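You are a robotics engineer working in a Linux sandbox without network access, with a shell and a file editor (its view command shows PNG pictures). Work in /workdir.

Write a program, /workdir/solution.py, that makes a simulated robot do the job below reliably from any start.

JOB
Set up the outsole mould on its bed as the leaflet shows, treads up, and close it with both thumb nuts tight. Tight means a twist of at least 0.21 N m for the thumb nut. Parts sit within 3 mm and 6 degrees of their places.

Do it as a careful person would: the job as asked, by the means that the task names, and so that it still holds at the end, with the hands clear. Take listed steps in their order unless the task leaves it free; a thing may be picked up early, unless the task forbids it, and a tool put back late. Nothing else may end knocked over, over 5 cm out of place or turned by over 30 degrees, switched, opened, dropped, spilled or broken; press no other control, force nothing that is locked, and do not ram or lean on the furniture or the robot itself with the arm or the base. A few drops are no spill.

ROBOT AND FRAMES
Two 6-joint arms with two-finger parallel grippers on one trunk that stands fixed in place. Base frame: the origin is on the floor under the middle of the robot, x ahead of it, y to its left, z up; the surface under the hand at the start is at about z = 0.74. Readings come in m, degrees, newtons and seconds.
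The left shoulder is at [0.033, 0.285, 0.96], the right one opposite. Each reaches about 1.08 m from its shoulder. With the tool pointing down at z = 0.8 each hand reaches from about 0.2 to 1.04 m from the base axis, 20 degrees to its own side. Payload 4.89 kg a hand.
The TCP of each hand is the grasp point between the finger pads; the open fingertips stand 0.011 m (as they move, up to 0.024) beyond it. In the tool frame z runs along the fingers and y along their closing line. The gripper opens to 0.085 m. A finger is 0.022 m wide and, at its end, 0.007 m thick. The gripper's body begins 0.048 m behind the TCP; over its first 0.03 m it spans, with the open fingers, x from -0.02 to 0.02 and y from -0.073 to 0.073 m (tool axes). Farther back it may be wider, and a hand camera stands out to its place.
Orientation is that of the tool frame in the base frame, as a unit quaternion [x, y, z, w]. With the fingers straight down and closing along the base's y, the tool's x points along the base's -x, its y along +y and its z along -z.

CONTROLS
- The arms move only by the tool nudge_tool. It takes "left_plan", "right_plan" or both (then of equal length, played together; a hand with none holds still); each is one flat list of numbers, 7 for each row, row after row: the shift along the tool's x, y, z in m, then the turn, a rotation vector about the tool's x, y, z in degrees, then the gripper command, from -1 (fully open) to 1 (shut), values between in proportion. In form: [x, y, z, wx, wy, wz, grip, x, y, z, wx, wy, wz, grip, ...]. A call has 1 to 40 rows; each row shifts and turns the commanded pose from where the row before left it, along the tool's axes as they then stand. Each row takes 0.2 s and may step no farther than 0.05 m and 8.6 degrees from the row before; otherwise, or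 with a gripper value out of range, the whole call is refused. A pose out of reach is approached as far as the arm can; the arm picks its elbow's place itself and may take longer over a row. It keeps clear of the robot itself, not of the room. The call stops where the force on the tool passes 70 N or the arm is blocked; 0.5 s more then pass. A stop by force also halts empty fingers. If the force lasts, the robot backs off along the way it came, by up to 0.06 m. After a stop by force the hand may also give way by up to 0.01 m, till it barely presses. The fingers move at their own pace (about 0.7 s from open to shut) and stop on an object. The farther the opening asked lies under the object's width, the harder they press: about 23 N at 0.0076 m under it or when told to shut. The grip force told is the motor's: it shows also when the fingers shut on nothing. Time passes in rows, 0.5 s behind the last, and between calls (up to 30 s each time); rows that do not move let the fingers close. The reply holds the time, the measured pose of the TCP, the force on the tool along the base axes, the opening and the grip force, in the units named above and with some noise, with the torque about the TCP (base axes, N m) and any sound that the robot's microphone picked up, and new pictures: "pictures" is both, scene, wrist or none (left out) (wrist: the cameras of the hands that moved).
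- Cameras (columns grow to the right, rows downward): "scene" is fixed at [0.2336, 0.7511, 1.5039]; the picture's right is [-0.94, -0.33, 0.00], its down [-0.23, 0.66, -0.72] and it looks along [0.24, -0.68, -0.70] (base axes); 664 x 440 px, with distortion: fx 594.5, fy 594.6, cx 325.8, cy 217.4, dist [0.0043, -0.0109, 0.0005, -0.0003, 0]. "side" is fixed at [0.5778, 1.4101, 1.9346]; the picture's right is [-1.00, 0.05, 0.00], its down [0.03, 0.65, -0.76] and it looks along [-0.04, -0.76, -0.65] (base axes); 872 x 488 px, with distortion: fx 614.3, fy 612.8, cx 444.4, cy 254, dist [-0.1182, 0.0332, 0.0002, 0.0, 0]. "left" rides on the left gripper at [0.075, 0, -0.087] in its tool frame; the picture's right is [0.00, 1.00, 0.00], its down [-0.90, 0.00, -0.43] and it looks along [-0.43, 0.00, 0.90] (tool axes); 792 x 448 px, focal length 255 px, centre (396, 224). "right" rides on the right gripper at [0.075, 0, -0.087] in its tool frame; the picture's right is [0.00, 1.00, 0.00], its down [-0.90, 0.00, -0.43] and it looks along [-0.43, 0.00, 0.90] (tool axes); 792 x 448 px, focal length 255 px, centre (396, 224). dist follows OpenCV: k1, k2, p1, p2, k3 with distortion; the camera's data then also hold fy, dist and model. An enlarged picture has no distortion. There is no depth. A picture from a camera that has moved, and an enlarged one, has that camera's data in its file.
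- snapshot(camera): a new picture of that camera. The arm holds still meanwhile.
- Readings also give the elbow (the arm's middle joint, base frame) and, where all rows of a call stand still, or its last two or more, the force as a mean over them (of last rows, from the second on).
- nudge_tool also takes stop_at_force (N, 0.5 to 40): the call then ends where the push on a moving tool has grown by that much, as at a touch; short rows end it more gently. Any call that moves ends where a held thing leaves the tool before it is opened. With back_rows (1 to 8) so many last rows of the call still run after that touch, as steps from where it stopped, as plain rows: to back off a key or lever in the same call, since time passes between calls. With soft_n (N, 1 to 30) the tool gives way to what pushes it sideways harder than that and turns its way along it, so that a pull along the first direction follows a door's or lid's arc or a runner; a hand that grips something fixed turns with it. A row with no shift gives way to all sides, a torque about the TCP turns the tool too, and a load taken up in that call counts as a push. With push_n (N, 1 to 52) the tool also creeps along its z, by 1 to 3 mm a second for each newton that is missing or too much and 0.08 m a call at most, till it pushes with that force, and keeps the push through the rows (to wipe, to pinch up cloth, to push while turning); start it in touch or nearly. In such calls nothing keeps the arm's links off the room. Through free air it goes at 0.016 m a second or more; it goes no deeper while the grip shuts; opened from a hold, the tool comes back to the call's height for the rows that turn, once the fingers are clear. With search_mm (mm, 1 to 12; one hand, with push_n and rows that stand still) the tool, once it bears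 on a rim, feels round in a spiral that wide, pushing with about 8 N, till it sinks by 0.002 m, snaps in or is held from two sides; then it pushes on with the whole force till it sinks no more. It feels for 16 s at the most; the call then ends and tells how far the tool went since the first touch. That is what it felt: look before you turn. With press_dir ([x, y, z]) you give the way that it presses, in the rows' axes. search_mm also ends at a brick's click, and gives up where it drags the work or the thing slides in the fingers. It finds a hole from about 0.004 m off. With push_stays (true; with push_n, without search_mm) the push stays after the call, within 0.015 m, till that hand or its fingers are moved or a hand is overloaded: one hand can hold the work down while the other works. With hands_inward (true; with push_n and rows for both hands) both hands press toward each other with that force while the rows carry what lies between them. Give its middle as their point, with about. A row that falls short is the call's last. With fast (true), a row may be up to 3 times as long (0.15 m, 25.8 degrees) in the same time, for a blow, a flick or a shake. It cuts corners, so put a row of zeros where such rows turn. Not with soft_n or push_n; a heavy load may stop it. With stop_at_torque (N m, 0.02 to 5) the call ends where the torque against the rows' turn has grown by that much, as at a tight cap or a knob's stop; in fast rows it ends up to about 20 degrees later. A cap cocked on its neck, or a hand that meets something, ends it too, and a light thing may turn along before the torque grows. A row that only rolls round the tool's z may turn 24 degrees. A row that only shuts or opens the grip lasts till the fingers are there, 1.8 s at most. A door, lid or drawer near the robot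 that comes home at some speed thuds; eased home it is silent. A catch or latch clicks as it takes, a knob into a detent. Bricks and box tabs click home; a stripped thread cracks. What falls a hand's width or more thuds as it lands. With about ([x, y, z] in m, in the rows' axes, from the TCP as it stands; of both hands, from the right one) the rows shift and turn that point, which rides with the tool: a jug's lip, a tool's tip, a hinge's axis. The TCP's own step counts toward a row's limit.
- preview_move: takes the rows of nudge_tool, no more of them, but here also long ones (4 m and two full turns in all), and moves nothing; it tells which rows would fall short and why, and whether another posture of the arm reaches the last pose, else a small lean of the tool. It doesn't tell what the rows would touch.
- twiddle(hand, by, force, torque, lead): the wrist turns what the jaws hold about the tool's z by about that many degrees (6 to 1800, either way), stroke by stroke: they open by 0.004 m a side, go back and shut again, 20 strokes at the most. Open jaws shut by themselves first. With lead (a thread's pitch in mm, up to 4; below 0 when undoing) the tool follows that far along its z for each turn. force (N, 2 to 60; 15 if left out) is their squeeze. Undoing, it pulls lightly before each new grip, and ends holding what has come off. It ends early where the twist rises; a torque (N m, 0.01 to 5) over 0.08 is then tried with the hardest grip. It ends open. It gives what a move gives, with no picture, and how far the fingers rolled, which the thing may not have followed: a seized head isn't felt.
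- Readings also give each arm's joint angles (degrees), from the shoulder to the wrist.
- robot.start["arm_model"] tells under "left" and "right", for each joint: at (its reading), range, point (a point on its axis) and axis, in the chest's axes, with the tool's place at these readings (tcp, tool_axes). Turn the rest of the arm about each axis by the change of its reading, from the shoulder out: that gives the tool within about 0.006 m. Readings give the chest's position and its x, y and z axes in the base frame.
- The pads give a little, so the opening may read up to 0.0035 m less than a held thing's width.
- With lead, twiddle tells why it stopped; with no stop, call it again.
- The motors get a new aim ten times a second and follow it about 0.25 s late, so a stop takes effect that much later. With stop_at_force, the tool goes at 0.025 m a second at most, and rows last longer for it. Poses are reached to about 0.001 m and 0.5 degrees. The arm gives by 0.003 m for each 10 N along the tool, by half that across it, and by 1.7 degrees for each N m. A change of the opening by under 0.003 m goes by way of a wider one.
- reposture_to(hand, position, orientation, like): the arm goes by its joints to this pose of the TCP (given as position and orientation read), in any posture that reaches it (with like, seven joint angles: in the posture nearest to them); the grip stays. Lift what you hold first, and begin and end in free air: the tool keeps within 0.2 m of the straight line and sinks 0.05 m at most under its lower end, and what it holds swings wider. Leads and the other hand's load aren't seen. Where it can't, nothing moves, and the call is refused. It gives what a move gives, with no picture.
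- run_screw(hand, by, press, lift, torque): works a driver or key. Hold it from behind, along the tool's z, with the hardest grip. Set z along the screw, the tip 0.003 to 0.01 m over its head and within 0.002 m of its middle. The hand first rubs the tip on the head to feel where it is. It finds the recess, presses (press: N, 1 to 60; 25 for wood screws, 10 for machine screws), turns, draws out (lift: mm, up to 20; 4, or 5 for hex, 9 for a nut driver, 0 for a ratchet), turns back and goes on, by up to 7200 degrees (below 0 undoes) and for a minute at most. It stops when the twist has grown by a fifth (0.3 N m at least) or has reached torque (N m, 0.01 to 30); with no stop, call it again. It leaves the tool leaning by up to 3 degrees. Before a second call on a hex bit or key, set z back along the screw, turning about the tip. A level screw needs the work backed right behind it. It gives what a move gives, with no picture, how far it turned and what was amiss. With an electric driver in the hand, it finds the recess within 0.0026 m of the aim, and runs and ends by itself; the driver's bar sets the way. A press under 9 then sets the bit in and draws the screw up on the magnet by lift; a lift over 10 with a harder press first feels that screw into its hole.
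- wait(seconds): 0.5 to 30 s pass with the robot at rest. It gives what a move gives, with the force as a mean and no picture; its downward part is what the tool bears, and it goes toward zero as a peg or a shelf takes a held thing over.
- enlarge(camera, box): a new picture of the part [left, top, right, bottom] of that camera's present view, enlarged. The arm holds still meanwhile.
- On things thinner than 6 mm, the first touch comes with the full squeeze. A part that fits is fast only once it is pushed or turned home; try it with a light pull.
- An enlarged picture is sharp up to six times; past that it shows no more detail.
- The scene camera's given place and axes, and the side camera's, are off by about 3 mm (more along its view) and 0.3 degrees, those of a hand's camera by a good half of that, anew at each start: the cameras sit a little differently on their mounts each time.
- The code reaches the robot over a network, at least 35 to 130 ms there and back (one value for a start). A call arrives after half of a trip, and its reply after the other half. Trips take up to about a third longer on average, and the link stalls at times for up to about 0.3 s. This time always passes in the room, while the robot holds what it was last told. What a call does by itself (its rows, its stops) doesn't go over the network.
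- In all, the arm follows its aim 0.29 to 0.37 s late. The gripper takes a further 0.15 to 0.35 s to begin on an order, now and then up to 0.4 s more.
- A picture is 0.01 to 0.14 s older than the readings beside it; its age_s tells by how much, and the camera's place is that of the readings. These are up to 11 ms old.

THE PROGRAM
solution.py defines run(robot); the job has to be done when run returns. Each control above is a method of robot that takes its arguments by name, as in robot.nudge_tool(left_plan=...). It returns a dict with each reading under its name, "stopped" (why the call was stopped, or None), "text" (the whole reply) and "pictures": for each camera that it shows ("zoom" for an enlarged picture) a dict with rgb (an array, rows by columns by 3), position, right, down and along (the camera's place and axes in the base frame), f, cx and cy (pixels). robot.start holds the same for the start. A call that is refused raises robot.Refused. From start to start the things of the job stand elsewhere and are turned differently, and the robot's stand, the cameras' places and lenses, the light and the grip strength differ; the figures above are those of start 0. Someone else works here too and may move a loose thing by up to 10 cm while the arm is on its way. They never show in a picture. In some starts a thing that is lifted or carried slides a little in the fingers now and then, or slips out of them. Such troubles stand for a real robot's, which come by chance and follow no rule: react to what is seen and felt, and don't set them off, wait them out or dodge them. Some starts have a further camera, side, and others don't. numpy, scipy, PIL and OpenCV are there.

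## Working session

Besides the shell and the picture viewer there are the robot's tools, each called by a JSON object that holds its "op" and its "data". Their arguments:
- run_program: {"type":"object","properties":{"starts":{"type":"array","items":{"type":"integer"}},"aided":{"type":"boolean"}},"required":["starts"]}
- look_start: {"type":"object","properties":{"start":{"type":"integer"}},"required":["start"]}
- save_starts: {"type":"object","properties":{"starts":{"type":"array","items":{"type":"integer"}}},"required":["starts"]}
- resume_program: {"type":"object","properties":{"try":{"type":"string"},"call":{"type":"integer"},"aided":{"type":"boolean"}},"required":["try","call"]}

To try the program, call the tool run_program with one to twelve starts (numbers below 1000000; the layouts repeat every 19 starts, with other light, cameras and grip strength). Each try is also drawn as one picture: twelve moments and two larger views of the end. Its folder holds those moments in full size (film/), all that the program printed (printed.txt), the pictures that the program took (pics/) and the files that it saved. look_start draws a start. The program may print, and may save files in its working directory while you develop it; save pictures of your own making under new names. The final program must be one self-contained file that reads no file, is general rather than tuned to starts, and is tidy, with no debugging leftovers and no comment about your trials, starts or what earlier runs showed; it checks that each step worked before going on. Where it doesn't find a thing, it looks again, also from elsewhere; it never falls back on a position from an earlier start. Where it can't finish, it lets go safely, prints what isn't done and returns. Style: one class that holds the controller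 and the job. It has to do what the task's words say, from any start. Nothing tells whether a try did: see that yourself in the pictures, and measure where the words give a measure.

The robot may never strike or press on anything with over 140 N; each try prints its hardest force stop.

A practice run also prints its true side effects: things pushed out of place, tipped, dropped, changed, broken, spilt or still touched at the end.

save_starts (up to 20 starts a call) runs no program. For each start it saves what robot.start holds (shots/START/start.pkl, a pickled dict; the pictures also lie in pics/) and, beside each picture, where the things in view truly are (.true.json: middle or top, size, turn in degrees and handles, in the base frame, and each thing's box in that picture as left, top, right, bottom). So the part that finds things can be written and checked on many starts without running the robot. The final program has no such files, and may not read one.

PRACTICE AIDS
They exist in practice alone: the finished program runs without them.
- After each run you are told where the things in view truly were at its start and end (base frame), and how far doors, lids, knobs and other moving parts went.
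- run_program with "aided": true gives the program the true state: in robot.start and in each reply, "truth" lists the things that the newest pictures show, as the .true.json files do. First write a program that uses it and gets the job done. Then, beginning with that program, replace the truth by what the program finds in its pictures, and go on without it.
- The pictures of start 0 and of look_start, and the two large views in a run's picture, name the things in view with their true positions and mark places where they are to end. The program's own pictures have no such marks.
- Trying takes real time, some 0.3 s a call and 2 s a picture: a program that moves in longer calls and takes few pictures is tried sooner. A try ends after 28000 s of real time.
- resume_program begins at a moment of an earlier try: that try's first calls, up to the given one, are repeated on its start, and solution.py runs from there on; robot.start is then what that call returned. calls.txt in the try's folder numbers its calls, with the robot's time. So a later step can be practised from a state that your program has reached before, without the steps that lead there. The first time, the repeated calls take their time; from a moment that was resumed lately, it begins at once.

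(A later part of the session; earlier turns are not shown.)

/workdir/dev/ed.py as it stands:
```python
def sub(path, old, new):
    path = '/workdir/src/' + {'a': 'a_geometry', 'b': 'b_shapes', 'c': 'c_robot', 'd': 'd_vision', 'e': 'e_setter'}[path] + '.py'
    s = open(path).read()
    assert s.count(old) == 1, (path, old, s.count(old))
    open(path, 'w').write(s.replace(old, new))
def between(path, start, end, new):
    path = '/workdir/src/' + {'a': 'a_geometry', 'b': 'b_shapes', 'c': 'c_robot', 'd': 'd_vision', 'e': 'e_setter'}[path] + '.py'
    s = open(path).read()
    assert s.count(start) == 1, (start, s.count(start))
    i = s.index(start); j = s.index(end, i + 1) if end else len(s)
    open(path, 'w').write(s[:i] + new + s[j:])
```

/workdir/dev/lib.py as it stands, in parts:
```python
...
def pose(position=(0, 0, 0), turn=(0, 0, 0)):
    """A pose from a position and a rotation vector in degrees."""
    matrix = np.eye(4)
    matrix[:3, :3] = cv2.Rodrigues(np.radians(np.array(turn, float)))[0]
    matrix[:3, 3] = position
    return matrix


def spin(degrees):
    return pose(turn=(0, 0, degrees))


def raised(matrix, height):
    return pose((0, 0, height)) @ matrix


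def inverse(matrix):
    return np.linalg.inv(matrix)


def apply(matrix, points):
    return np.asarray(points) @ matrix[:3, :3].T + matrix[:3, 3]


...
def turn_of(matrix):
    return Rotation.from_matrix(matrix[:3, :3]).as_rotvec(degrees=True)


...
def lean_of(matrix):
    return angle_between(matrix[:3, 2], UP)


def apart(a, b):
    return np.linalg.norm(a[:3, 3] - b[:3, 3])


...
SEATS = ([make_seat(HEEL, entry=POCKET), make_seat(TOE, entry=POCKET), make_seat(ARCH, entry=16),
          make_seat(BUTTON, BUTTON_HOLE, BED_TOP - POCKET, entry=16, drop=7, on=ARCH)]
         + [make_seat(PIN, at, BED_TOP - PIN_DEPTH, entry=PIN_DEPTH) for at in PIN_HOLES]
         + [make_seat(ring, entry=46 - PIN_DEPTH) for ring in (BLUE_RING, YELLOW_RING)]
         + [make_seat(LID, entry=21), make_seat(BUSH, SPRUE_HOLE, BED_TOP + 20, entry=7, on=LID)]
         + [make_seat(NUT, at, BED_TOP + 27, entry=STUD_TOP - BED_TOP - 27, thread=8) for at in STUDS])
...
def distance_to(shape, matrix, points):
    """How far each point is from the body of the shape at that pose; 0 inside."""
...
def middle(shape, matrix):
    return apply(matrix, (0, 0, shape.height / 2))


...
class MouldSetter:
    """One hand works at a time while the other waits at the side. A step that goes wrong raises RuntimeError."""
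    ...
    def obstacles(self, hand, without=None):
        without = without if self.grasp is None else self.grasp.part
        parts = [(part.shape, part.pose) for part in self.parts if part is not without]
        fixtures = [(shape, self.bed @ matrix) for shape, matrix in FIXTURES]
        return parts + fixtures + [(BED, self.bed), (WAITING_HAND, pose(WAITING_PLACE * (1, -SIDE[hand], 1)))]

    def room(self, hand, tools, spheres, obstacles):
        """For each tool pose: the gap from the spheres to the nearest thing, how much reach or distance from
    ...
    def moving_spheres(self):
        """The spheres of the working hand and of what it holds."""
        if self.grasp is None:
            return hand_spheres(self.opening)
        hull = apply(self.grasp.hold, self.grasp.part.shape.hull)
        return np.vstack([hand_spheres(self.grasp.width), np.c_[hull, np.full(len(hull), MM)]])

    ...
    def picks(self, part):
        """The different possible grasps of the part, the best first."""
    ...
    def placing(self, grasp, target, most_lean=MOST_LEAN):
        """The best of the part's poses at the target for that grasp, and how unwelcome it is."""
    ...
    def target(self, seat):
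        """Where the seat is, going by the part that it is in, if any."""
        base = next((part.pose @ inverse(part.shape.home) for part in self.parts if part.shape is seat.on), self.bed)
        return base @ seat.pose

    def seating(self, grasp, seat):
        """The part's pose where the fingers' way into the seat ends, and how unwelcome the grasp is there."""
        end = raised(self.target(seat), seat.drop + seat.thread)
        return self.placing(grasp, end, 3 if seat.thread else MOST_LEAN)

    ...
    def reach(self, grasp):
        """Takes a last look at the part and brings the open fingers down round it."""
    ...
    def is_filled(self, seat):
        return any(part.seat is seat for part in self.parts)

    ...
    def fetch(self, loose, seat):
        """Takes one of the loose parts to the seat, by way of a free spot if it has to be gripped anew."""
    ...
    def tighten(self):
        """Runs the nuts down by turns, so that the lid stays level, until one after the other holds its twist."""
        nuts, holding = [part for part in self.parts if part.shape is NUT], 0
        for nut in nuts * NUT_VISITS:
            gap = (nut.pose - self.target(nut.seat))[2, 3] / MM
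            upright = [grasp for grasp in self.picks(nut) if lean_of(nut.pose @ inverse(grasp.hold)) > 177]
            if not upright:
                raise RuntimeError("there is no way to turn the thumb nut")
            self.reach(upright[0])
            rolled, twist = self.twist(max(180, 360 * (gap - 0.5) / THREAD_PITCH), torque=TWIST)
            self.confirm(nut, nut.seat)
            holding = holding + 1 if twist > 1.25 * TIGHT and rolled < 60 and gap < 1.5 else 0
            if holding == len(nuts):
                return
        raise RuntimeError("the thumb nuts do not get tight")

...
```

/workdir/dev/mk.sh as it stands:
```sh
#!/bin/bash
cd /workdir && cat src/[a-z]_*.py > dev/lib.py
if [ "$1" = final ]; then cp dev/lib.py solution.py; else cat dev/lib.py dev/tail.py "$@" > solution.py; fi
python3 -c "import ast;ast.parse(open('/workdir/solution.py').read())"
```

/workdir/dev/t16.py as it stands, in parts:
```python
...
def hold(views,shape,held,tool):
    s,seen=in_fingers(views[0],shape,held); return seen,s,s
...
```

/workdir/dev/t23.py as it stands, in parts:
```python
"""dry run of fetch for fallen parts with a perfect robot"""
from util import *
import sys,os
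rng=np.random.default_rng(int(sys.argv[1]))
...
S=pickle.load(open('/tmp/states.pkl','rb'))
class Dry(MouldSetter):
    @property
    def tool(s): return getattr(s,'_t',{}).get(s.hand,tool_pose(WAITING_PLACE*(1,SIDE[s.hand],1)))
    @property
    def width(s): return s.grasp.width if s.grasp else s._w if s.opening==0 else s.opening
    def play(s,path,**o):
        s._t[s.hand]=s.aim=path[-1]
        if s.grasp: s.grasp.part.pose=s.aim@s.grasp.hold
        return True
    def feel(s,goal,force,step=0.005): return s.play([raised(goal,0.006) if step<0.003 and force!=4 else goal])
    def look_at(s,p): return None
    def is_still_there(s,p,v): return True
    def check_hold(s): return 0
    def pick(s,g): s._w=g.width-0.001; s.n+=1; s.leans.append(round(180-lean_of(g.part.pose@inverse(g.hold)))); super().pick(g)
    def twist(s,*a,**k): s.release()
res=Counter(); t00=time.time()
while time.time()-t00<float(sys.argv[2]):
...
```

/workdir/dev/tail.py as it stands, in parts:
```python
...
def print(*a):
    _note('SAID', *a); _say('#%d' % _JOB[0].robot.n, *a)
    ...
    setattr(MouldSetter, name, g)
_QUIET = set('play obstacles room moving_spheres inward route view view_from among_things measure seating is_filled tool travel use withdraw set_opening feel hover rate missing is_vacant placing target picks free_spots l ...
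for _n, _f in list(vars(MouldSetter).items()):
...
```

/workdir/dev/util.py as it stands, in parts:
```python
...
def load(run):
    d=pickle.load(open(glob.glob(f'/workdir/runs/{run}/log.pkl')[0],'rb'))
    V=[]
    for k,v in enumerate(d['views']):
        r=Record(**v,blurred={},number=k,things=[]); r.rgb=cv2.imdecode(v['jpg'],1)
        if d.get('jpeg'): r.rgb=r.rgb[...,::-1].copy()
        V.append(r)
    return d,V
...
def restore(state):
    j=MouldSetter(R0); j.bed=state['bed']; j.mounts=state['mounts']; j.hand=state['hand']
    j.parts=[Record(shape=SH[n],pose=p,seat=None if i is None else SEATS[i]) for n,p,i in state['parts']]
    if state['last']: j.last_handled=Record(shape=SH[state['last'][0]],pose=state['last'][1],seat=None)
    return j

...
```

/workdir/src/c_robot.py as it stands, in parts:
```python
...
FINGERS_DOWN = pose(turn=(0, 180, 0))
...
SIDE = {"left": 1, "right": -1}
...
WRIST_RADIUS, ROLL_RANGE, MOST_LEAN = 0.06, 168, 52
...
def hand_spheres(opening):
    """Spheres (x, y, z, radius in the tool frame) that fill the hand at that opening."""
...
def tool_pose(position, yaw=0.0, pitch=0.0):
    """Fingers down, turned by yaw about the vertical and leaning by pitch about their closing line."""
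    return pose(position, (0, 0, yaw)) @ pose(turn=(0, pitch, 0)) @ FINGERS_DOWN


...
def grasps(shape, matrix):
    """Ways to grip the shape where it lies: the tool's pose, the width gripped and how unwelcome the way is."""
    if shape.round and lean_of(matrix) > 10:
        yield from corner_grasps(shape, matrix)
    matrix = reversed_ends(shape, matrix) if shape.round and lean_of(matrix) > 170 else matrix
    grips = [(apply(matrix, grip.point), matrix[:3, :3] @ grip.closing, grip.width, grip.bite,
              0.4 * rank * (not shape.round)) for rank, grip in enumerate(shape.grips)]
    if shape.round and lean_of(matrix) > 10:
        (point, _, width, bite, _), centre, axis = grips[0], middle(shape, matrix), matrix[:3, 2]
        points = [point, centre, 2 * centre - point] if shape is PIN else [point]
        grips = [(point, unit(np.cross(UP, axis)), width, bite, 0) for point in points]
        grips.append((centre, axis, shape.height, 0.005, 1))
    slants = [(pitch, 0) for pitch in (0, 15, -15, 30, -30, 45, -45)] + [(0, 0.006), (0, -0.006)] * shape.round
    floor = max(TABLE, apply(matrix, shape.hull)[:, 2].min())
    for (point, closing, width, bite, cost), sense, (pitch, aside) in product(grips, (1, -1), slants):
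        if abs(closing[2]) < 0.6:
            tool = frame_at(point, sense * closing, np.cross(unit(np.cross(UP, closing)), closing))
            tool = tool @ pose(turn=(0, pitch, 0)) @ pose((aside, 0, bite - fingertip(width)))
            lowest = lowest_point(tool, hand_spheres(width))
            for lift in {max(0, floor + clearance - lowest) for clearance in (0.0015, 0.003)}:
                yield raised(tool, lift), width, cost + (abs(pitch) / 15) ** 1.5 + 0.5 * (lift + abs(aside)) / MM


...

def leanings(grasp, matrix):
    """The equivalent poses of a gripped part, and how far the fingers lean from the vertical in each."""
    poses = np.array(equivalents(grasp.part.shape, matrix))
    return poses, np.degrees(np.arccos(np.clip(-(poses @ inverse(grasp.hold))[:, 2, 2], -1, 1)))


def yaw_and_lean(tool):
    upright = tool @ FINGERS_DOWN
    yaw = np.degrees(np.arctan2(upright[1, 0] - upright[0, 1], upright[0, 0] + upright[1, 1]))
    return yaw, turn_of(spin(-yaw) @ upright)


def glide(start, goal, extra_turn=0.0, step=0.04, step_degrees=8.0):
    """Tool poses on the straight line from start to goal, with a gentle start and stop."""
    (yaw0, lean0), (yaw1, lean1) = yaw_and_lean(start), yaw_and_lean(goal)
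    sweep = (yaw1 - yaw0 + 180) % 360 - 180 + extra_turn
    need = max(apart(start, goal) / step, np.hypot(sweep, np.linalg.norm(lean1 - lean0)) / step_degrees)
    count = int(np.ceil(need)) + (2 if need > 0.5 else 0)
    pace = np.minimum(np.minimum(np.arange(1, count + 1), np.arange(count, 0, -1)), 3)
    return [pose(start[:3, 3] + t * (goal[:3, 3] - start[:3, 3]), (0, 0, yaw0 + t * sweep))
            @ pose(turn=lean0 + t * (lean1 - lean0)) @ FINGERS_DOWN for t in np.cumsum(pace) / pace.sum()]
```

```bash
cd /workdir/dev; python3 - <<'EOF'
s=open('t23.py').read()
i=s.index('class Dry'); j=s.index('res=Counter()')
open('dry.py','w').write('from util import *\n'+s[i:j]+'''
def setup(f):
    s,m0=pickle.load(open(f,'rb'))
    j=restore(s); j.__class__=Dry; j._t={}; j.aim=j.tool; j.n=0; j.leans=[]
    seat=next(x for x in SEATS if not j.is_filled(x)); sh=seat.shape
    part=next(p for p in j.parts if p.shape is sh and p.seat is None); part.pose=m0
    return j,part,seat
def fm(a): return '<%s %s>'%(np.round(a[:3,3]*1e3),np.round(np.r_[yaw_and_lean(a)[0],yaw_and_lean(a)[1][:2]]))
''')
EOF
cat > t24.py <<'EOF'
from dry import *
import sys
for f in sys.argv[1:]:
    j,part,seat=setup('/tmp/fail_%s.pkl'%f)
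    r=Dry.route
    def route(s,goal):
        p=MouldSetter.route(s,goal)
        if p is None:
            print(f,s.hand,fm(s.aim),fm(goal),s.grasp is not None)
            for ex in (0,360,-360):
                path=glide(s.aim,goal,ex)
                g,sp,roll=s.room(s.hand,np.array([s.aim]+path),s.moving_spheres(),s.obstacles(s.hand))
                print('  ',ex,'gap',np.round(g[[0,-1]]*1e3),round(g.min()*1e3),'spare',np.round(sp[[0,-1]]*1e3),round(sp.min()*1e3),'roll',np.round(roll[::3]))
        return p
    Dry.route=route
    try: j.fetch([part],seat); print(f,'ok',j.leans)
    except RuntimeError as e: print(f,e)
EOF
python3 t24.py 1_10 1_83 1_106 1_122 2_83 2_84 2_112
```

```text
1_10 left <[ 750. -287.  863.] [-25.  -0. -45.]> <[ 722. -276.  863.] [-174.   17.   44.]> True
   0 gap [30. 30.] 30 spare [70. 85.] -32 roll [-11.   1.  21.  42.  61.  79.  99. 123. 138.]
   360 gap [30. 30.] 30 spare [70. 85.] -104 roll [ -11.  -26.  -52.  -76.  -96. -115. -134. -156.  180.  157.  140.]
   -360 gap [30. 30.] 25 spare [70. 85.] -152 roll [ -11.    3.   25.   51.   78.  104.  127.  149.  170. -168. -145. -122.  -98.  -74.  -51.  -30.   -9.   11.   31.   55.   83.  113.  136.]
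1_10 there is no free way for the hand
1_83 left <[ 742. -291.  863.] [-31.   0. -45.]> <[ 726. -305.  863.] [105.   0.  45.]> True
   0 gap [30. 30.] 30 spare [78. 71.] -71 roll [  -6.  -19.  -41.  -61.  -79.  -95. -115. -139.]
   360 gap [30. 30.] 30 spare [78. 71.] -163 roll [  -6.  -21.  -46.  -74. -101. -124. -144. -164.  175.  152.  128.  104.   80.   56.   32.   10.  -11.  -30.  -50.  -72.  -99. -129. -147.]
   -360 gap [30. 30.] 30 spare [78. 71.] -71 roll [  -6.    7.   29.   53.   75.   95.  114.  135.  157.  180. -160. -147.]
1_83 there is no free way for the hand
1_106 left <[ 441. -189.  850.] [-11.  -0. -45.]> <[ 441. -240.  850.] [180.  -0.  45.]> True
   0 gap [30. 12.] -40 spare [300. 227.] 139 roll [-36. -23.  -2.  20.  41.  58.  75.  94. 118.]
   360 gap [30. 12.] -8 spare [300. 227.] 156 roll [ -36.  -55.  -80. -100. -118. -136. -157. -180.  158.  136.]
   -360 gap [30. 12.] -52 spare [300. 227.] 43 roll [ -36.  -20.    3.   27.   53.   80.  104.  125.  146.  166. -172. -149. -125. -100.  -76.  -51.  -29.   -8.   11.   29.   47.   69.   96.  124.]
1_106 there is no free way for the hand
1_122 left <[ 514. -212.  864.] [-44.   0. -45.]> <[ 522. -239.  864.] [180.  -0.  45.]> True
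   0 gap [30. 13.] -33 spare [292. 195.] 104 roll [ -0.  13.  34.  53.  70.  85. 102. 125.]
   360 gap [30. 13.] 2 spare [292. 195.] 116 roll [  -0.  -14.  -39.  -63.  -84. -103. -123. -144. -167.  171.  149.  134.]
   -360 gap [30. 13.] -52 spare [292. 195.] 3 roll [  -0.   14.   40.   68.   94.  117.  138.  157.  178. -160. -137. -113.  -88.  -64.  -40.  -18.    3.   21.   40.   60.   84.  114.  134.]
1_122 there is no free way for the hand
2_83 left <[620. -78. 863.] [ 27.  -0. -45.]> <[ 569. -203.  863.] [-165.   -0.   45.]> True
   0 gap [30.  4.] 4 spare [217. 171.] 105 roll [ -64.  -83. -105. -123. -141. -162.  175.  152.  129.]
   360 gap [30.  4.] 4 spare [217. 171.] 28 roll [ -64.  -86. -114. -136. -155. -173.  168.  146.  122.   96.   70.   45.   20.   -3.  -26.  -48.  -69.  -93. -119. -146. -172.  164.  140.  120.]
   -360 gap [30.  4.] -16 spare [217. 171.] 85 roll [-64. -47. -26.  -5.  16.  36.  53.  69.  87. 111.]
2_83 there is no free way for the hand
2_84 left <[ 520. -245.  863.] [54.  0. 45.]> <[ 479. -269.  864.] [-45.  -0. -45.]> True
   0 gap [30. 30.] 1 spare [155. 261.] 89 roll [-86. -77. -66. -54. -40. -22.  -6.]
   360 gap [30. 30.] 15 spare [155. 261.] 101 roll [ -86. -108. -135. -159.  177.  153.  131.  111.   91.   69.   44.   18.   -1.]
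   -360 gap [30. 30.] -52 spare [155. 261.] -14 roll [ -86.  -68.  -46.  -29.  -12.    7.   27.   50.   75.   99.  124.  148.  171. -168. -147. -127. -106.  -81.  -54.  -27.   -6.]
2_84 there is no free way for the hand
2_112 left <[ 505. -294.  863.] [-75.  -0. -45.]> <[ 541. -309.  864.] [45.  0. 45.]> True
   0 gap [30. 30.] -6 spare [228.  66.] 13 roll [ 24.  13.  -5. -25. -41. -55. -67. -78.]
   360 gap [30. 30.] -52 spare [228.  66.] -82 roll [  24.   10.  -12.  -37.  -63.  -89. -112. -133. -153. -175.  162.  139.  114.   90.   65.   41.   19.   -0.  -17.  -34.  -53.  -75.]
   -360 gap [30. 30.] 12 spare [228.  66.] 43 roll [  24.   41.   68.   91.  111.  130.  150.  172. -165. -142. -118.  -89.]
2_112 there is no free way for the hand
```

```bash
cd /workdir/dev; cat > /tmp/e1.py <<'EOF'
from ed import *
between('c', 'def yaw_and_lean(tool):', '# ---', '''def yaw_and_lean(tool):
    """The tool's turn about its fingers, and the rotation vector by which they then lean from the vertical."""
    upright = tool @ FINGERS_DOWN
    yaw = np.degrees(np.arctan2(upright[1, 0] - upright[0, 1], upright[0, 0] + upright[1, 1]))
    return yaw, turn_of(upright @ spin(-yaw))


def glide(start, goal, extra_turn=0.0, step=0.04, step_degrees=8.0):
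    """Tool poses on the straight line from start to goal, with a gentle start and stop."""
    (yaw0, lean0), (yaw1, lean1) = yaw_and_lean(start), yaw_and_lean(goal)
    sweep, tilt = (yaw1 - yaw0 + 180) % 360 - 180 + extra_turn, np.linalg.norm(lean1 - lean0)
    need = max(apart(start, goal) / step, np.hypot(abs(sweep) + 0.4 * tilt, tilt) / step_degrees)
    count = int(np.ceil(need)) + (2 if need > 0.5 else 0)
    pace = np.minimum(np.minimum(np.arange(1, count + 1), np.arange(count, 0, -1)), 3)
    return [pose(start[:3, 3] + t * (goal[:3, 3] - start[:3, 3]), lean0 + t * (lean1 - lean0))
            @ spin(yaw0 + t * sweep) @ FINGERS_DOWN for t in np.cumsum(pace) / pace.sum()]


''') if False else None
s=open('/workdir/src/c_robot.py').read()
i=s.index('def yaw_and_lean(tool):')
open('/workdir/src/c_robot.py','w').write(s[:i]+'''def yaw_and_lean(tool):
    """The tool's turn about its fingers, and the rotation vector by which they then lean from the vertical."""
    upright = tool @ FINGERS_DOWN
    yaw = np.degrees(np.arctan2(upright[1, 0] - upright[0, 1], upright[0, 0] + upright[1, 1]))
    return yaw, turn_of(upright @ spin(-yaw))


def glide(start, goal, extra_turn=0.0, step=0.04, step_degrees=8.0):
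    """Tool poses on the straight line from start to goal, with a gentle start and stop."""
    (yaw0, lean0), (yaw1, lean1) = yaw_and_lean(start), yaw_and_lean(goal)
    sweep, tilt = (yaw1 - yaw0 + 180) % 360 - 180 + extra_turn, np.linalg.norm(lean1 - lean0)
    need = max(apart(start, goal) / step, np.hypot(abs(sweep) + 0.4 * tilt, tilt) / step_degrees)
    count = int(np.ceil(need)) + (2 if need > 0.5 else 0)
    pace = np.minimum(np.minimum(np.arange(1, count + 1), np.arange(count, 0, -1)), 3)
    return [pose(start[:3, 3] + t * (goal[:3, 3] - start[:3, 3]), lean0 + t * (lean1 - lean0))
            @ spin(yaw0 + t * sweep) @ FINGERS_DOWN for t in np.cumsum(pace) / pace.sum()]


''')
EOF
PYTHONPATH=.:$PYTHONPATH python3 /tmp/e1.py; ./mk.sh; python3 t24.py 1_10 1_83 1_106 1_122 2_83 2_84 2_112; cat > t25.py <<'EOF'
from dry import *
import sys
rng=np.random.default_rng(0); mx=0
for k in range(300):
    a,b=(tool_pose(rng.random(3)*0.1,rng.uniform(-180,180),rng.uniform(-52,52)) for _ in 'ab')
    p=[a]+glide(a,b,rng.choice([0,360])); mx=max(mx,max(np.linalg.norm(turn_of(inverse(u)@v)) for u,v in zip(p,p[1:])))
print('max step',mx)
for f in sys.argv[1:]:
    j,part,seat=setup('/tmp/fail_%s.pkl'%f)
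    P=j.picks(part); print(f,part.shape.name,len(P),[(p.hand[0],round(p.cost,1),round(p.width*1e3),round(p.opening*1e3),fm(part.pose@inverse(p.hold))) for p in P[:2]])
    c=middle(part.shape,part.pose)[None]
    print('   near',[(s.name,np.round(distance_to(s,m,c)*1e3)) for s,m in j.obstacles('left',part) if distance_to(s,m,c)<0.04])
EOF
python3 t25.py 1_19 1_84 2_25 2_33 2_68 2_89
```

```text
1_10 ok [45, 45, 0]
1_83 ok [45, 0]
1_106 ok [45, 0]
1_122 ok [45, 45, 0]
2_83 ok [45, 0]
2_84 ok [45, 0]
2_112 ok [45, 0]
max step 7.925937986636515
1_19 thumb nut 0 []
   near [('yellow side ring', array([12.])), ('lid', array([13.])), ('guide pin', array([28.])), ('bed', array([16.]))]
1_84 sprue bush 0 []
   near [('pin rack', array([10.])), ('bed', array([26.]))]
2_25 thumb nut 0 []
   near [('guide pin', array([36.])), ('blue side ring', array([20.])), ('lid', array([23.])), ('bed', array([8.]))]
2_33 guide pin 0 []
   near [('thumb nut', array([6.])), ('bed', array([27.]))]
2_68 thumb nut 0 []
   near [('toe insert', array([39.])), ('guide pin', array([34.])), ('yellow side ring', array([39.])), ('blue side ring', array([16.])), ('lid', array([21.])), ('bed', array([8.]))]
2_89 thumb nut 0 []
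   near [('toe insert', array([37.])), ('arch insert', array([25.])), ('heel insert', array([39.])), ('blue side ring', array([15.])), ('size button', array([30.])), ('lid', array([8.])), ('bed', array([35.]))]
```

```bash
cd /workdir/dev; cat > t26.py <<'EOF'
from dry import *
import sys
for f in sys.argv[1:]:
    j,part,seat=setup('/tmp/fail_%s.pkl'%f)
    W=list(grasps(part.shape,part.pose)); print(f,len(W),lean_of(part.pose), np.round((inverse(j.bed)@part.pose)[:3,3]*1e3))
    out=[]
    for t,w,c in W:
        sp=np.vstack([hand_spheres(w),hand_spheres(w+0.005)]); C=apply(t,sp[:,:3])
        g=min((( distance_to(s,m,C)-sp[:,3]).min(),s.name,tuple(np.round(sp[np.argmin(distance_to(s,m,C)-sp[:,3])]*1e3))) for s,m in j.obstacles('left',part) if s.name!='waiting hand')
        out.append((round(g[0]*1e3,1),g[1],[int(x) for x in g[2]],fm(t),round(w*1e3)))
    for o in sorted(out,key=lambda o:-o[0])[:3]: print('   ',o)
EOF
python3 t26.py 1_19 1_84 2_25 2_33 2_68 2_89
```

```text
1_19 38 90.26579280054584 [105. -58.  41.]
    (np.float64(-1.8), 'yellow side ring', [8, -14, 21, 4], '<[ 563. -115.  801.] [-142.    0.    0.]>', 16)
    (np.float64(-1.8), 'yellow side ring', [-8, 14, 21, 4], '<[ 563. -115.  801.] [38.  0.  0.]>', 16)
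    (np.float64(-3.6), 'lid', [8, -12, 16, 4], '<[ 563. -115.  800.] [-142.   10.  -12.]>', 16)
1_84 54 90.0 [174.  28.  11.]
    (np.float64(-2.4), 'lid', [-9, 34, -23, 9], '<[ 791. -165.  770.] [66.  0.  0.]>', 19)
    (np.float64(-2.4), 'lid', [9, -34, -23, 9], '<[ 791. -165.  770.] [-114.   -0.    0.]>', 19)
    (np.float64(-2.6), 'pin rack', [8, 15, 10, 4], '<[ 793. -173.  768.] [156.  12.  27.]>', 22)
2_25 360 179.99988540334746 [-120.   45.   41.]
    (np.float64(0.6), 'bed', [8, 18, 20, 4], '<[618.  75. 789.] [57.  0. -0.]>', 29)
    (np.float64(0.6), 'bed', [-8, -18, 20, 4], '<[618.  75. 789.] [-123.   -0.   -0.]>', 29)
    (np.float64(-0.1), 'blue side ring', [8, -21, 20, 4], '<[620.  74. 789.] [42.  0. -0.]>', 29)
2_33 148 90.0 [100. -81.   6.]
    (np.float64(-1.5), 'thumb nut', [-8, -12, 21, 4], '<[479. -96. 766.] [159.   0.   0.]>', 12)
    (np.float64(-1.5), 'thumb nut', [-8, -12, 21, 4], '<[479. -96. 768.] [159.   0.   0.]>', 12)
    (np.float64(-1.5), 'thumb nut', [8, 12, 21, 4], '<[479. -96. 766.] [-21.  -0.  -0.]>', 12)
2_68 360 179.99988540334746 [116.  35.  41.]
    (np.float64(-3.2), 'lid', [-4, 26, -3, 5], '<[ 658. -121.  789.] [127.   0.  -0.]>', 29)
    (np.float64(-3.2), 'lid', [4, -26, -3, 5], '<[ 658. -121.  789.] [-53.   0.  -0.]>', 29)
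    (np.float64(-3.6), 'bed', [8, 18, 20, 4], '<[ 659. -129.  784.] [112.  42.  17.]>', 29)
2_89 360 179.99988540334746 [ 1. 29. 68.]
    (np.float64(2.3), 'lid', [-8, -18, 20, 4], '<[810.  -2. 818.] [-4.  3. 45.]>', 29)
    (np.float64(2.3), 'lid', [8, 18, 20, 4], '<[810.  -2. 818.] [176.   3.  45.]>', 29)
    (np.float64(2.3), 'lid', [-8, -18, 20, 4], '<[810.   1. 818.] [11. -9. 44.]>', 29)
```

```bash
cd /workdir/dev; cat > t27.py <<'EOF'
from dry import *
j,part,seat=setup('/tmp/fail_2_89.pkl')
W=list(grasps(part.shape,part.pose)); T=np.array([w[0] for w in W]); sp=hand_spheres(0.0344)
print(j.bed[:3,3])
for h in SIDE:
    g,s,r=j.room(h,T,sp,j.obstacles(h,part)); k=np.argsort(-g)[:60]
    s2=j.room(h,raised(T,0.1),sp[:1],[])[1]
    for i in k[:60:6]: print(h,fm(T[i]),np.round([g[i]*1e3,s[i]*1e3,s2[i]*1e3,r[i]]))
EOF
python3 t27.py
```

```text
[ 0.77 -0.    0.74]
left <[810.   1. 818.] [11. -9. 44.]> [   3. -100. -116.  -19.]
left <[804.   0. 816.] [-169.   -0.    0.]> [  1.  67.  47. 149.]
left <[804.  -3. 816.] [161.  -0.   0.]> [  1.  65.  46. 178.]
left <[798.  -1. 816.] [161.  -0.   0.]> [  1.  71.  51. 178.]
left <[803.  -0. 816.] [11. -3. 15.]> [ -1.  14.  -6. -29.]
left <[794.  -1. 816.] [176.  -1. -15.]> [ -1. 132. 116. 162.]
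left <[803.   3. 816.] [41.  0. -0.]> [ -1.  69.  50. -61.]
left <[808.   1. 815.] [11. -6. 29.]> [ -2. -44. -63. -24.]
left <[810.   5. 813.] [ 26. -20.  40.]> [ -2. -65. -80. -30.]
left <[811.  -5. 813.] [-19.  15.  43.]> [  -2. -140. -155.   -1.]
right <[810.   1. 818.] [11. -9. 44.]> [   3. -132. -148.    5.]
right <[804.   0. 816.] [-169.   -0.    0.]> [   1.   66.   47. -171.]
right <[804.  -3. 816.] [161.  -0.   0.]> [   1.   68.   49. -141.]
right <[798.  -1. 816.] [161.  -0.   0.]> [   1.   72.   52. -141.]
right <[803.  -0. 816.] [11. -3. 15.]> [ -1.   2. -18.   8.]
right <[794.  -1. 816.] [176.  -1. -15.]> [  -1.  129.  112. -154.]
right <[803.   3. 816.] [41.  0. -0.]> [ -1.  66.  47. -20.]
right <[808.   1. 815.] [11. -6. 29.]> [ -2. -68. -86.   7.]
right <[810.   5. 813.] [ 26. -20.  40.]> [  -2. -141. -156.   -3.]
right <[811.  -5. 813.] [-19.  15.  43.]> [ -2. -83. -98.  24.]
```

```bash
cd /workdir/dev; cat > /tmp/e1.py <<'EOF'
from ed import *
sub('c','for clearance in (0.0015, 0.003)}','for clearance in (0.0015, 0.003, 0.0045)}')
sub('e','''        """The part's pose where the fingers' way into the seat ends, and how unwelcome the grasp is there."""
        end = raised(self.target(seat), seat.drop + seat.thread)
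        return self.placing(grasp, end, 3 if seat.thread else MOST_LEAN)''','''        """The part's pose where the fingers' way into the seat ends, and how unwelcome the grasp is there."""
        end = raised(self.target(seat), seat.drop + seat.thread)
        return self.placing(grasp, end, 0 if seat.thread and not is_coaxial(grasp) else MOST_LEAN)''')
sub('c','''def leanings(grasp, matrix):''','''def is_coaxial(grasp):
    """Whether rolling the tool turns the gripped part about its own axis."""
    return lean_of(grasp.hold) > 176 and np.hypot(*grasp.hold[:2, 3]) < 0.003


def leanings(grasp, matrix):''')
sub('e','''            upright = [grasp for grasp in self.picks(nut) if lean_of(nut.pose @ inverse(grasp.hold)) > 177]
            if not upright:
                raise RuntimeError("there is no way to turn the thumb nut")
            self.reach(upright[0])''','''            grasp = next(filter(is_coaxial, self.picks(nut)), None)
            if grasp is None:
                raise RuntimeError("there is no way to turn the thumb nut")
            self.reach(grasp)''')
EOF
PYTHONPATH=.:$PYTHONPATH python3 /tmp/e1.py; sed -i "s/rise look_round'.split/rise look_round is_at place_for is_still_there best_find lying_near look_over leads_on'.split/" tail.py; ./mk.sh; (timeout 400 python3 t23.py 3 150 > /tmp/o1.txt 2>&1 &) ; timeout 400 python3 t23.py 4 150 > /tmp/o2.txt 2>&1; sleep 20; cat /tmp/o1.txt /tmp/o2.txt | grep -v "SUM.* 0$"
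```

```text
sprue bush 90 table start1 499 [-80.  88.  11.] [0.72 0.69] there is no way to grip the sprue bush /tmp/fail_3_37.pkl [] 0s
thumb nut 180 on start7 340 [-122.  -35.   32.] [-0.  0.] there is no way to grip the thumb nut /tmp/fail_3_64.pkl [] 3s
guide pin 90 on start1 331 [45. 42. 32.] [-0.99 -0.13] there is no way to grip the guide pin /tmp/fail_3_76.pkl [] 1s
thumb nut 180 on start1 571 [-3. 27. 60.] [-0.  0.] there is no way to grip the thumb nut /tmp/fail_3_77.pkl [] 3s
SUM guide pin 90 on 6 1
SUM sprue bush 90 table 6 1
SUM thumb nut 180 on 1 2
sprue bush 90 table start1 553 [253.   6.  11.] [0.54 0.84] there is no way to grip the sprue bush /tmp/fail_4_90.pkl [] 0s
SUM sprue bush 90 table 2 1
```

{"op": "run_program", "data": {"starts": [100,101,102,103,104,105,106,107], "aided": true}}

```text
start 100: the program ran to its end; ended at 1428 s after 466 calls; force stops 0; side effects: none; picture: runs/014_start100/film.png
truly, at the start (base frame, m): heel tread insert middle [0.467, -0.078, 0.748], turned 160.0 degrees; arch tread insert middle [0.483, -0.511, 0.748], turned 21.0 degrees; toe tread insert middle [0.37, -0.19, 0.748], turned -58.0 degrees; size button middle [0.722, -0.384, 0.75], turned -171.0 degrees; guide pin middle [0.639, -0.322, 0.763], turned 19.0 degrees; guide pin middle [0.69, -0.209, 0.763], turned 89.0 degrees; guide pin middle [0.785, -0.396, 0.763], turned 4.0 degrees; guide pin middle [0.785, -0.267, 0.763], turned -74.0 degrees; side ring middle [0.385, 0.293, 0.75], turned -66.0 degrees; side ring middle [0.607, 0.233, 0.75], turned 92.0 degrees; mould lid middle [0.834, 0.262, 0.757], turned 46.0 degrees; sprue bush middle [0.726, -0.343, 0.749], turned 98.0 degrees; thumb nut middle [0.512, -0.181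, 0.748], turned -107.0 degrees; thumb nut middle [0.547, -0.331, 0.748], turned -65.0 degrees; trial outsole middle [0.915, -0.439, 0.744], turned -4.0 degrees
truly, at the end (base frame, m): heel tread insert middle [0.62, 0.005, 0.767], turned -90.0 degrees; arch tread insert middle [0.62, -0.049, 0.767], turned -90.0 degrees; toe tread insert middle [0.621, -0.105, 0.767], turned -90.0 degrees; size button middle [0.62, -0.049, 0.769], turned -93.0 degrees; guide pin middle [0.573, 0.028, 0.776], turned 18.0 degrees; guide pin middle [0.573, -0.128, 0.776], turned 14.0 degrees; guide pin middle [0.667, -0.128, 0.776], turned -26.0 degrees; guide pin middle [0.667, 0.028, 0.776], turned -45.0 degrees; side ring middle [0.589, -0.05, 0.775], turned -90.0 degrees; side ring middle [0.651, -0.05, 0.775], turned -90.0 degrees; mould lid middle [0.619, -0.05, 0.801], turned -90.0 degrees; sprue bush middle [0.62, 0.01, 0.795], turned 128.0 degrees; thumb nut middle [0.62, 0.068, 0.8], turned -114.0 degrees; thumb nut middle [0.62, -0.168, 0.8], turned -85.0 degrees; heel pod middle [0.545, 0.53, 0.747], turned -90.0 degrees; heel pod middle [0.55, 0.59, 0.747], turned -90.0 degrees
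#466 The mould is set up and closed.

start 101: the program ran to its end; ended at 1568 s after 540 calls; force stops 0; side effects: none; picture: runs/014_start101/film.png
truly, at the start (base frame, m): heel tread insert middle [0.822, -0.475, 0.748], turned 84.0 degrees; arch tread insert middle [0.508, -0.23, 0.748], turned -88.0 degrees; toe tread insert middle [0.526, -0.128, 0.748], turned 134.0 degrees; size button middle [0.672, -0.21, 0.75], turned -97.0 degrees; guide pin middle [0.769, -0.039, 0.763], turned 7.0 degrees; guide pin middle [0.846, -0.125, 0.763], turned -42.0 degrees; guide pin middle [0.769, -0.009, 0.763], turned 9.0 degrees; guide pin middle [0.587, -0.305, 0.763], turned 145.0 degrees; side ring middle [0.5, 0.246, 0.75], turned -80.0 degrees; side ring middle [0.695, 0.317, 0.75], turned -108.0 degrees; mould lid middle [0.897, 0.322, 0.757], turned -110.0 degrees; sprue bush middle [0.782, -0.177, 0.749], turned -49.0 degrees; thumb nut middle [0.761, 0.107, 0.748], turned -178.0 degrees; thumb nut middle [0.636, -0.335, 0.748], turned 124.0 degrees; light module middle [0.665, 0.565, 0.747], turned -82.0 degrees; heel pod middle [0.595, 0.58, 0.747], turned -90.0 degrees
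truly, at the end (base frame, m): heel tread insert middle [0.67, 0.055, 0.767], turned -90.0 degrees; arch tread insert middle [0.67, 0.001, 0.767], turned -90.0 degrees; toe tread insert middle [0.671, -0.055, 0.767], turned -90.0 degrees; size button middle [0.671, 0.001, 0.769], turned -71.0 degrees; guide pin middle [0.623, 0.078, 0.776], turned 67.0 degrees; guide pin middle [0.623, -0.078, 0.776], turned -29.0 degrees; guide pin middle [0.718, -0.078, 0.776], turned -63.0 degrees; guide pin middle [0.717, 0.078, 0.776], turned 173.0 degrees; side ring middle [0.639, 0.001, 0.775], turned -90.0 degrees; side ring middle [0.702, -0.001, 0.775], turned -90.0 degrees; mould lid middle [0.671, 0.0, 0.801], turned -90.0 degrees; sprue bush middle [0.671, 0.061, 0.795], turned -33.0 degrees; thumb nut middle [0.67, -0.118, 0.8], turned 118.0 degrees; thumb nut middle [0.67, 0.118, 0.8], turned 115.0 degrees; heel pod middle [0.595, 0.58, 0.747], turned -90.0 degrees; heel pod middle [0.6, 0.64, 0.747], turned -90.0 degrees
#297 Looking again: the thumb nut slipped out of the fingers.
#540 The mould is set up and closed.

start 102: the program ran to its end; ended at 5766 s after 1455 calls; force stops 0; side effects: none; picture: runs/014_start102/film.png
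truly, at the start (base frame, m): heel tread insert middle [0.583, 0.073, 0.748], turned -15.0 degrees; arch tread insert middle [0.731, -0.277, 0.748], turned 73.0 degrees; toe tread insert middle [0.659, -0.037, 0.748], turned -47.0 degrees; size button middle [0.631, -0.422, 0.75], turned -122.0 degrees; guide pin middle [0.588, -0.272, 0.763], turned -44.0 degrees; guide pin middle [0.869, -0.022, 0.763], turned -78.0 degrees; guide pin middle [0.661, -0.155, 0.763], turned 109.0 degrees; guide pin middle [0.883, -0.289, 0.763], turned 129.0 degrees; side ring middle [0.532, 0.363, 0.75], turned -102.0 degrees; side ring middle [0.699, 0.228, 0.75], turned -117.0 degrees; mould lid middle [1.0, 0.378, 0.757], turned 130.0 degrees; sprue bush middle [0.934, -0.161, 0.749], turned 16.0 degrees; thumb nut middle [0.601, -0.159, 0.748], turned 64.0 degrees; thumb nut middle [0.888, -0.354, 0.748], turned -126.0 degrees
truly, at the end (base frame, m): heel tread insert middle [0.77, 0.056, 0.767], turned -90.0 degrees; arch tread insert middle [0.77, 0.001, 0.767], turned -90.0 degrees; toe tread insert middle [0.771, -0.055, 0.767], turned -90.0 degrees; size button middle [0.77, 0.001, 0.769], turned -79.0 degrees; guide pin middle [0.723, 0.079, 0.776], turned -34.0 degrees; guide pin middle [0.723, -0.077, 0.776], turned -58.0 degrees; guide pin middle [0.817, 0.079, 0.776], turned 145.0 degrees; guide pin middle [0.817, -0.077, 0.776], turned 101.0 degrees; side ring middle [0.739, 0.0, 0.775], turned -90.0 degrees; side ring middle [0.801, 0.001, 0.775], turned -90.0 degrees; mould lid middle [0.77, 0.002, 0.801], turned -90.0 degrees; sprue bush middle [0.77, 0.062, 0.795], turned 31.0 degrees; thumb nut middle [0.77, 0.118, 0.8], turned 41.0 degrees; thumb nut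 middle [0.77, -0.118, 0.8], turned -150.0 degrees
#501 Looking again: the thumb nuts do not get tight.
#710 Looking again: the thumb nuts do not get tight.
#919 Looking again: the thumb nuts do not get tight.
#1128 Looking again: the thumb nuts do not get tight.
#1337 Looking again: the thumb nuts do not get tight.
#1455 The mould is set up and closed.

start 103: the program ran to its end; ended at 278 s after 131 calls; force stops 0; side effects: none; picture: runs/014_start103/film.png
truly, at the start (base frame, m): heel tread insert middle [0.415, -0.462, 0.748], turned 31.0 degrees; arch tread insert middle [0.703, -0.098, 0.748], turned 140.0 degrees; toe tread insert middle [0.644, -0.507, 0.748], turned 72.0 degrees; size button middle [0.469, -0.194, 0.75], turned -131.0 degrees; guide pin middle [0.463, -0.244, 0.763], turned -159.0 degrees; guide pin middle [0.445, 0.023, 0.763], turned -105.0 degrees; guide pin middle [0.56, -0.188, 0.763], turned -137.0 degrees; guide pin middle [0.561, -0.249, 0.763], turned 20.0 degrees; side ring middle [0.445, 0.18, 0.75], turned 2.0 degrees; side ring middle [0.658, 0.376, 0.75], turned -92.0 degrees; mould lid middle [0.807, 0.359, 0.757], turned 106.0 degrees; sprue bush middle [0.343, -0.071, 0.749], turned 54.0 degrees; thumb nut middle [0.415, -0.031, 0.748], turned -19.0 degrees; thumb nut middle [0.69, -0.278, 0.748], turned 90.0 degrees; leaflet middle [0.879, -0.08, 0.873], turned -89.0 degrees
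truly, at the end (base frame, m): heel tread insert middle [0.431, -0.338, 0.748], turned 36.0 degrees; arch tread insert middle [0.703, -0.098, 0.748], turned 140.0 degrees; toe tread insert middle [0.644, -0.507, 0.748], turned 72.0 degrees; size button middle [0.469, -0.194, 0.75], turned -131.0 degrees; guide pin middle [0.463, -0.244, 0.763], turned -159.0 degrees; guide pin middle [0.445, 0.023, 0.763], turned -105.0 degrees; guide pin middle [0.56, -0.188, 0.763], turned -137.0 degrees; guide pin middle [0.561, -0.249, 0.763], turned 20.0 degrees; side ring middle [0.445, 0.18, 0.75], turned 2.0 degrees; side ring middle [0.658, 0.376, 0.75], turned -92.0 degrees; mould lid middle [0.807, 0.359, 0.757], turned 106.0 degrees; sprue bush middle [0.343, -0.071, 0.749], turned 54.0 degrees; thumb nut middle [0.415, -0.031, 0.748], turned -19.0 degrees; thumb nut middle [0.69, -0.278, 0.748], turned 90.0 degrees; heel pod middle [0.495, 0.58, 0.747], turned -90.0 degrees; light module middle [0.565, 0.565, 0.747], turned -82.0 degrees
#87 Looking again: the heel insert slipped out of the fingers.
#129 Stopping: index 0 is out of bounds for axis 0 with size 0.
#131 Not done: the heel insert is not in its place; the toe insert is not in its place; the arch insert is not in its place; the size button is not in its place; the guide pin is not in its place; the guide pin is not in its place; the guide pin is not in its place; the guide pin is not in its place; the blue side ring is not in its place; the yellow side ring is not in its place; the lid is not in its place; the sprue bush is not in its place; the thumb nut is not in its place; the thumb nut is not in its place; the thumb nuts are not tight.

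start 104: the program ran to its end; ended at 1252 s after 427 calls; force stops 0; side effects: none; picture: runs/014_start104/film.png
truly, at the start (base frame, m): heel tread insert middle [0.472, -0.145, 0.748], turned -55.0 degrees; arch tread insert middle [0.633, -0.25, 0.748], turned -62.0 degrees; toe tread insert middle [0.466, -0.305, 0.748], turned -119.0 degrees; size button middle [0.587, -0.357, 0.75], turned -121.0 degrees; guide pin middle [0.795, -0.075, 0.763], turned 52.0 degrees; guide pin middle [0.824, -0.162, 0.763], turned -147.0 degrees; guide pin middle [0.853, -0.37, 0.763], turned -18.0 degrees; guide pin middle [0.778, -0.208, 0.763], turned -120.0 degrees; side ring middle [0.576, 0.412, 0.75], turned -38.0 degrees; side ring middle [0.755, 0.314, 0.75], turned 77.0 degrees; mould lid middle [0.956, 0.31, 0.757], turned 112.0 degrees; sprue bush middle [0.558, -0.23, 0.749], turned 151.0 degrees; thumb nut middle [0.66, -0.481, 0.748], turned 87.0 degrees; thumb nut middle [0.771, -0.321, 0.748], turned 88.0 degrees
truly, at the end (base frame, m): heel tread insert middle [0.67, 0.055, 0.767], turned -90.0 degrees; arch tread insert middle [0.671, 0.0, 0.767], turned -90.0 degrees; toe tread insert middle [0.67, -0.055, 0.767], turned -90.0 degrees; size button middle [0.671, 0.0, 0.769], turned -70.0 degrees; guide pin middle [0.717, 0.078, 0.776], turned 67.0 degrees; guide pin middle [0.717, -0.078, 0.776], turned 168.0 degrees; guide pin middle [0.623, -0.078, 0.776], turned -48.0 degrees; guide pin middle [0.623, 0.078, 0.776], turned -124.0 degrees; side ring middle [0.638, 0.0, 0.775], turned -90.0 degrees; side ring middle [0.701, 0.0, 0.775], turned -90.0 degrees; mould lid middle [0.67, -0.001, 0.801], turned -90.0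 degrees; sprue bush middle [0.671, 0.059, 0.795], turned 179.0 degrees; thumb nut middle [0.67, -0.118, 0.8], turned 124.0 degrees; thumb nut middle [0.67, 0.118, 0.8], turned 90.0 degrees; heel pod middle [0.595, 0.58, 0.747], turned -90.0 degrees; heel pod middle [0.6, 0.64, 0.747], turned -90.0 degrees
#427 The mould is set up and closed.

start 105: the program ran to its end; ended at 1200 s after 420 calls; force stops 0; side effects: none; picture: runs/014_start105/film.png
truly, at the start (base frame, m): heel tread insert middle [0.749, 0.077, 0.748], turned 148.0 degrees; arch tread insert middle [0.399, -0.068, 0.748], turned -48.0 degrees; toe tread insert middle [0.72, -0.455, 0.748], turned 151.0 degrees; size button middle [0.543, -0.408, 0.75], turned -128.0 degrees; guide pin middle [0.643, 0.166, 0.763], turned -172.0 degrees; guide pin middle [0.496, -0.378, 0.763], turned 29.0 degrees; guide pin middle [0.482, -0.172, 0.763], turned 138.0 degrees; guide pin middle [0.742, -0.235, 0.763], turned 79.0 degrees; side ring middle [0.364, 0.19, 0.75], turned 130.0 degrees; side ring middle [0.558, 0.256, 0.75], turned -84.0 degrees; mould lid middle [0.792, 0.278, 0.757], turned -172.0 degrees; sprue bush middle [0.526, -0.303, 0.749], turned -174.0 degrees; thumb nut middle [0.53, -0.128, 0.748], turned 13.0 degrees; thumb nut middle [0.76, -0.282, 0.748], turned 62.0 degrees; leaflet middle [0.901, -0.062, 0.873], turned -90.0 degrees
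truly, at the end (base frame, m): heel tread insert middle [0.619, 0.055, 0.767], turned -90.0 degrees; arch tread insert middle [0.62, 0.001, 0.767], turned -90.0 degrees; toe tread insert middle [0.62, -0.055, 0.767], turned -90.0 degrees; size button middle [0.62, 0.0, 0.769], turned -82.0 degrees; guide pin middle [0.573, 0.078, 0.776], turned 100.0 degrees; guide pin middle [0.573, -0.078, 0.776], turned 59.0 degrees; guide pin middle [0.667, 0.078, 0.776], turned 152.0 degrees; guide pin middle [0.667, -0.078, 0.776], turned 64.0 degrees; side ring middle [0.589, 0.0, 0.775], turned -90.0 degrees; side ring middle [0.651, 0.0, 0.775], turned -90.0 degrees; mould lid middle [0.62, -0.001, 0.801], turned -90.0 degrees; sprue bush middle [0.62, 0.058, 0.795], turned -144.0 degrees; thumb nut middle [0.62, -0.118, 0.8], turned 3.0 degrees; thumb nut middle [0.62, 0.118, 0.8], turned 42.0 degrees; heel pod middle [0.545, 0.58, 0.747], turned -90.0 degrees; heel pod middle [0.55, 0.64, 0.747], turned -90.0 degrees
#420 The mould is set up and closed.

start 106: the program ran to its end; ended at 1084 s after 395 calls; force stops 0; side effects: none; picture: runs/014_start106/film.png
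truly, at the start (base frame, m): heel tread insert middle [0.477, -0.286, 0.748], turned 69.0 degrees; arch tread insert middle [0.48, -0.452, 0.748], turned -57.0 degrees; toe tread insert middle [0.358, -0.394, 0.748], turned -57.0 degrees; size button middle [0.399, -0.259, 0.75], turned 180.0 degrees; guide pin middle [0.369, -0.1, 0.763], turned -142.0 degrees; guide pin middle [0.539, -0.273, 0.763], turned -147.0 degrees; guide pin middle [0.711, -0.328, 0.763], turned -120.0 degrees; guide pin middle [0.644, -0.31, 0.763], turned -156.0 degrees; side ring middle [0.492, 0.318, 0.75], turned -91.0 degrees; side ring middle [0.625, 0.252, 0.75], turned -89.0 degrees; mould lid middle [0.825, 0.258, 0.757], turned -14.0 degrees; sprue bush middle [0.41, -0.06, 0.749], turned 93.0 degrees; thumb nut middle [0.692, -0.059, 0.748], turned -118.0 degrees; thumb nut middle [0.562, -0.172, 0.748], turned 71.0 degrees
truly, at the end (base frame, m): heel tread insert middle [0.57, 0.056, 0.767], turned -90.0 degrees; arch tread insert middle [0.571, 0.0, 0.767], turned -90.0 degrees; toe tread insert middle [0.571, -0.055, 0.767], turned -90.0 degrees; size button middle [0.57, 0.0, 0.769], turned -150.0 degrees; guide pin middle [0.617, 0.078, 0.776], turned -146.0 degrees; guide pin middle [0.618, -0.078, 0.776], turned -11.0 degrees; guide pin middle [0.523, 0.078, 0.776], turned -105.0 degrees; guide pin middle [0.524, -0.078, 0.776], turned -124.0 degrees; side ring middle [0.54, 0.0, 0.775], turned -90.0 degrees; side ring middle [0.602, 0.0, 0.775], turned -90.0 degrees; mould lid middle [0.571, -0.001, 0.801], turned -90.0 degrees; sprue bush middle [0.571, 0.059, 0.795], turned 108.0 degrees; thumb nut middle [0.57, 0.118, 0.8], turned -144.0 degrees; thumb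 nut middle [0.57, -0.118, 0.8], turned 94.0 degrees; heel pod middle [0.495, 0.58, 0.747], turned -90.0 degrees; light module middle [0.565, 0.565, 0.747], turned -82.0 degrees
#395 The mould is set up and closed.

start 107: the program ran to its end; ended at 4417 s after 1342 calls; force stops 0; side effects: none; picture: runs/014_start107/film.png
truly, at the start (base frame, m): heel tread insert middle [0.75, -0.489, 0.748], turned 52.0 degrees; arch tread insert middle [0.469, -0.099, 0.748], turned -173.0 degrees; toe tread insert middle [0.788, -0.058, 0.748], turned 0.0 degrees; size button middle [0.432, -0.381, 0.75], turned -3.0 degrees; guide pin middle [0.643, -0.19, 0.763], turned 155.0 degrees; guide pin middle [0.817, -0.362, 0.763], turned -6.0 degrees; guide pin middle [0.604, -0.16, 0.763], turned 129.0 degrees; guide pin middle [0.529, -0.193, 0.763], turned -120.0 degrees; side ring middle [0.453, 0.267, 0.75], turned 84.0 degrees; side ring middle [0.59, 0.287, 0.75], turned 106.0 degrees; mould lid middle [0.891, 0.298, 0.757], turned 163.0 degrees; sprue bush middle [0.775, -0.172, 0.749], turned 141.0 degrees; thumb nut middle [0.772, 0.124, 0.748], turned -15.0 degrees; thumb nut middle [0.632, -0.379, 0.748], turned -166.0 degrees
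truly, at the end (base frame, m): heel tread insert middle [0.67, 0.055, 0.767], turned -90.0 degrees; arch tread insert middle [0.671, 0.002, 0.767], turned -90.0 degrees; toe tread insert middle [0.671, -0.055, 0.767], turned -90.0 degrees; size button middle [0.671, 0.002, 0.769], turned 87.0 degrees; guide pin middle [0.717, -0.078, 0.776], turned 125.0 degrees; guide pin middle [0.623, -0.078, 0.776], turned -99.0 degrees; guide pin middle [0.623, 0.078, 0.776], turned 54.0 degrees; guide pin middle [0.717, 0.078, 0.776], turned -102.0 degrees; side ring middle [0.639, -0.001, 0.775], turned -90.0 degrees; side ring middle [0.701, -0.001, 0.775], turned -90.0 degrees; mould lid middle [0.67, 0.0, 0.801], turned -90.0 degrees; sprue bush middle [0.67, 0.059, 0.795], turned 157.0 degrees; thumb nut middle [0.67, 0.118, 0.8], turned -65.0 degrees; thumb nut middle [0.67, -0.118, 0.8], turned -167.0 degrees; heel pod middle [0.595, 0.58, 0.747], turned -90.0 degrees; heel pod middle [0.6, 0.64, 0.747], turned -90.0 degrees
#138 Looking again: the size button slipped out of the fingers.
#255 Looking again: the guide pin slipped out of the fingers.
#628 Looking again: the thumb nuts do not get tight.
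#822 Looking again: the thumb nuts do not get tight.
#1016 Looking again: the thumb nuts do not get tight.
#1210 Looking again: the thumb nuts do not get tight.
#1342 The mould is set up and closed.
```

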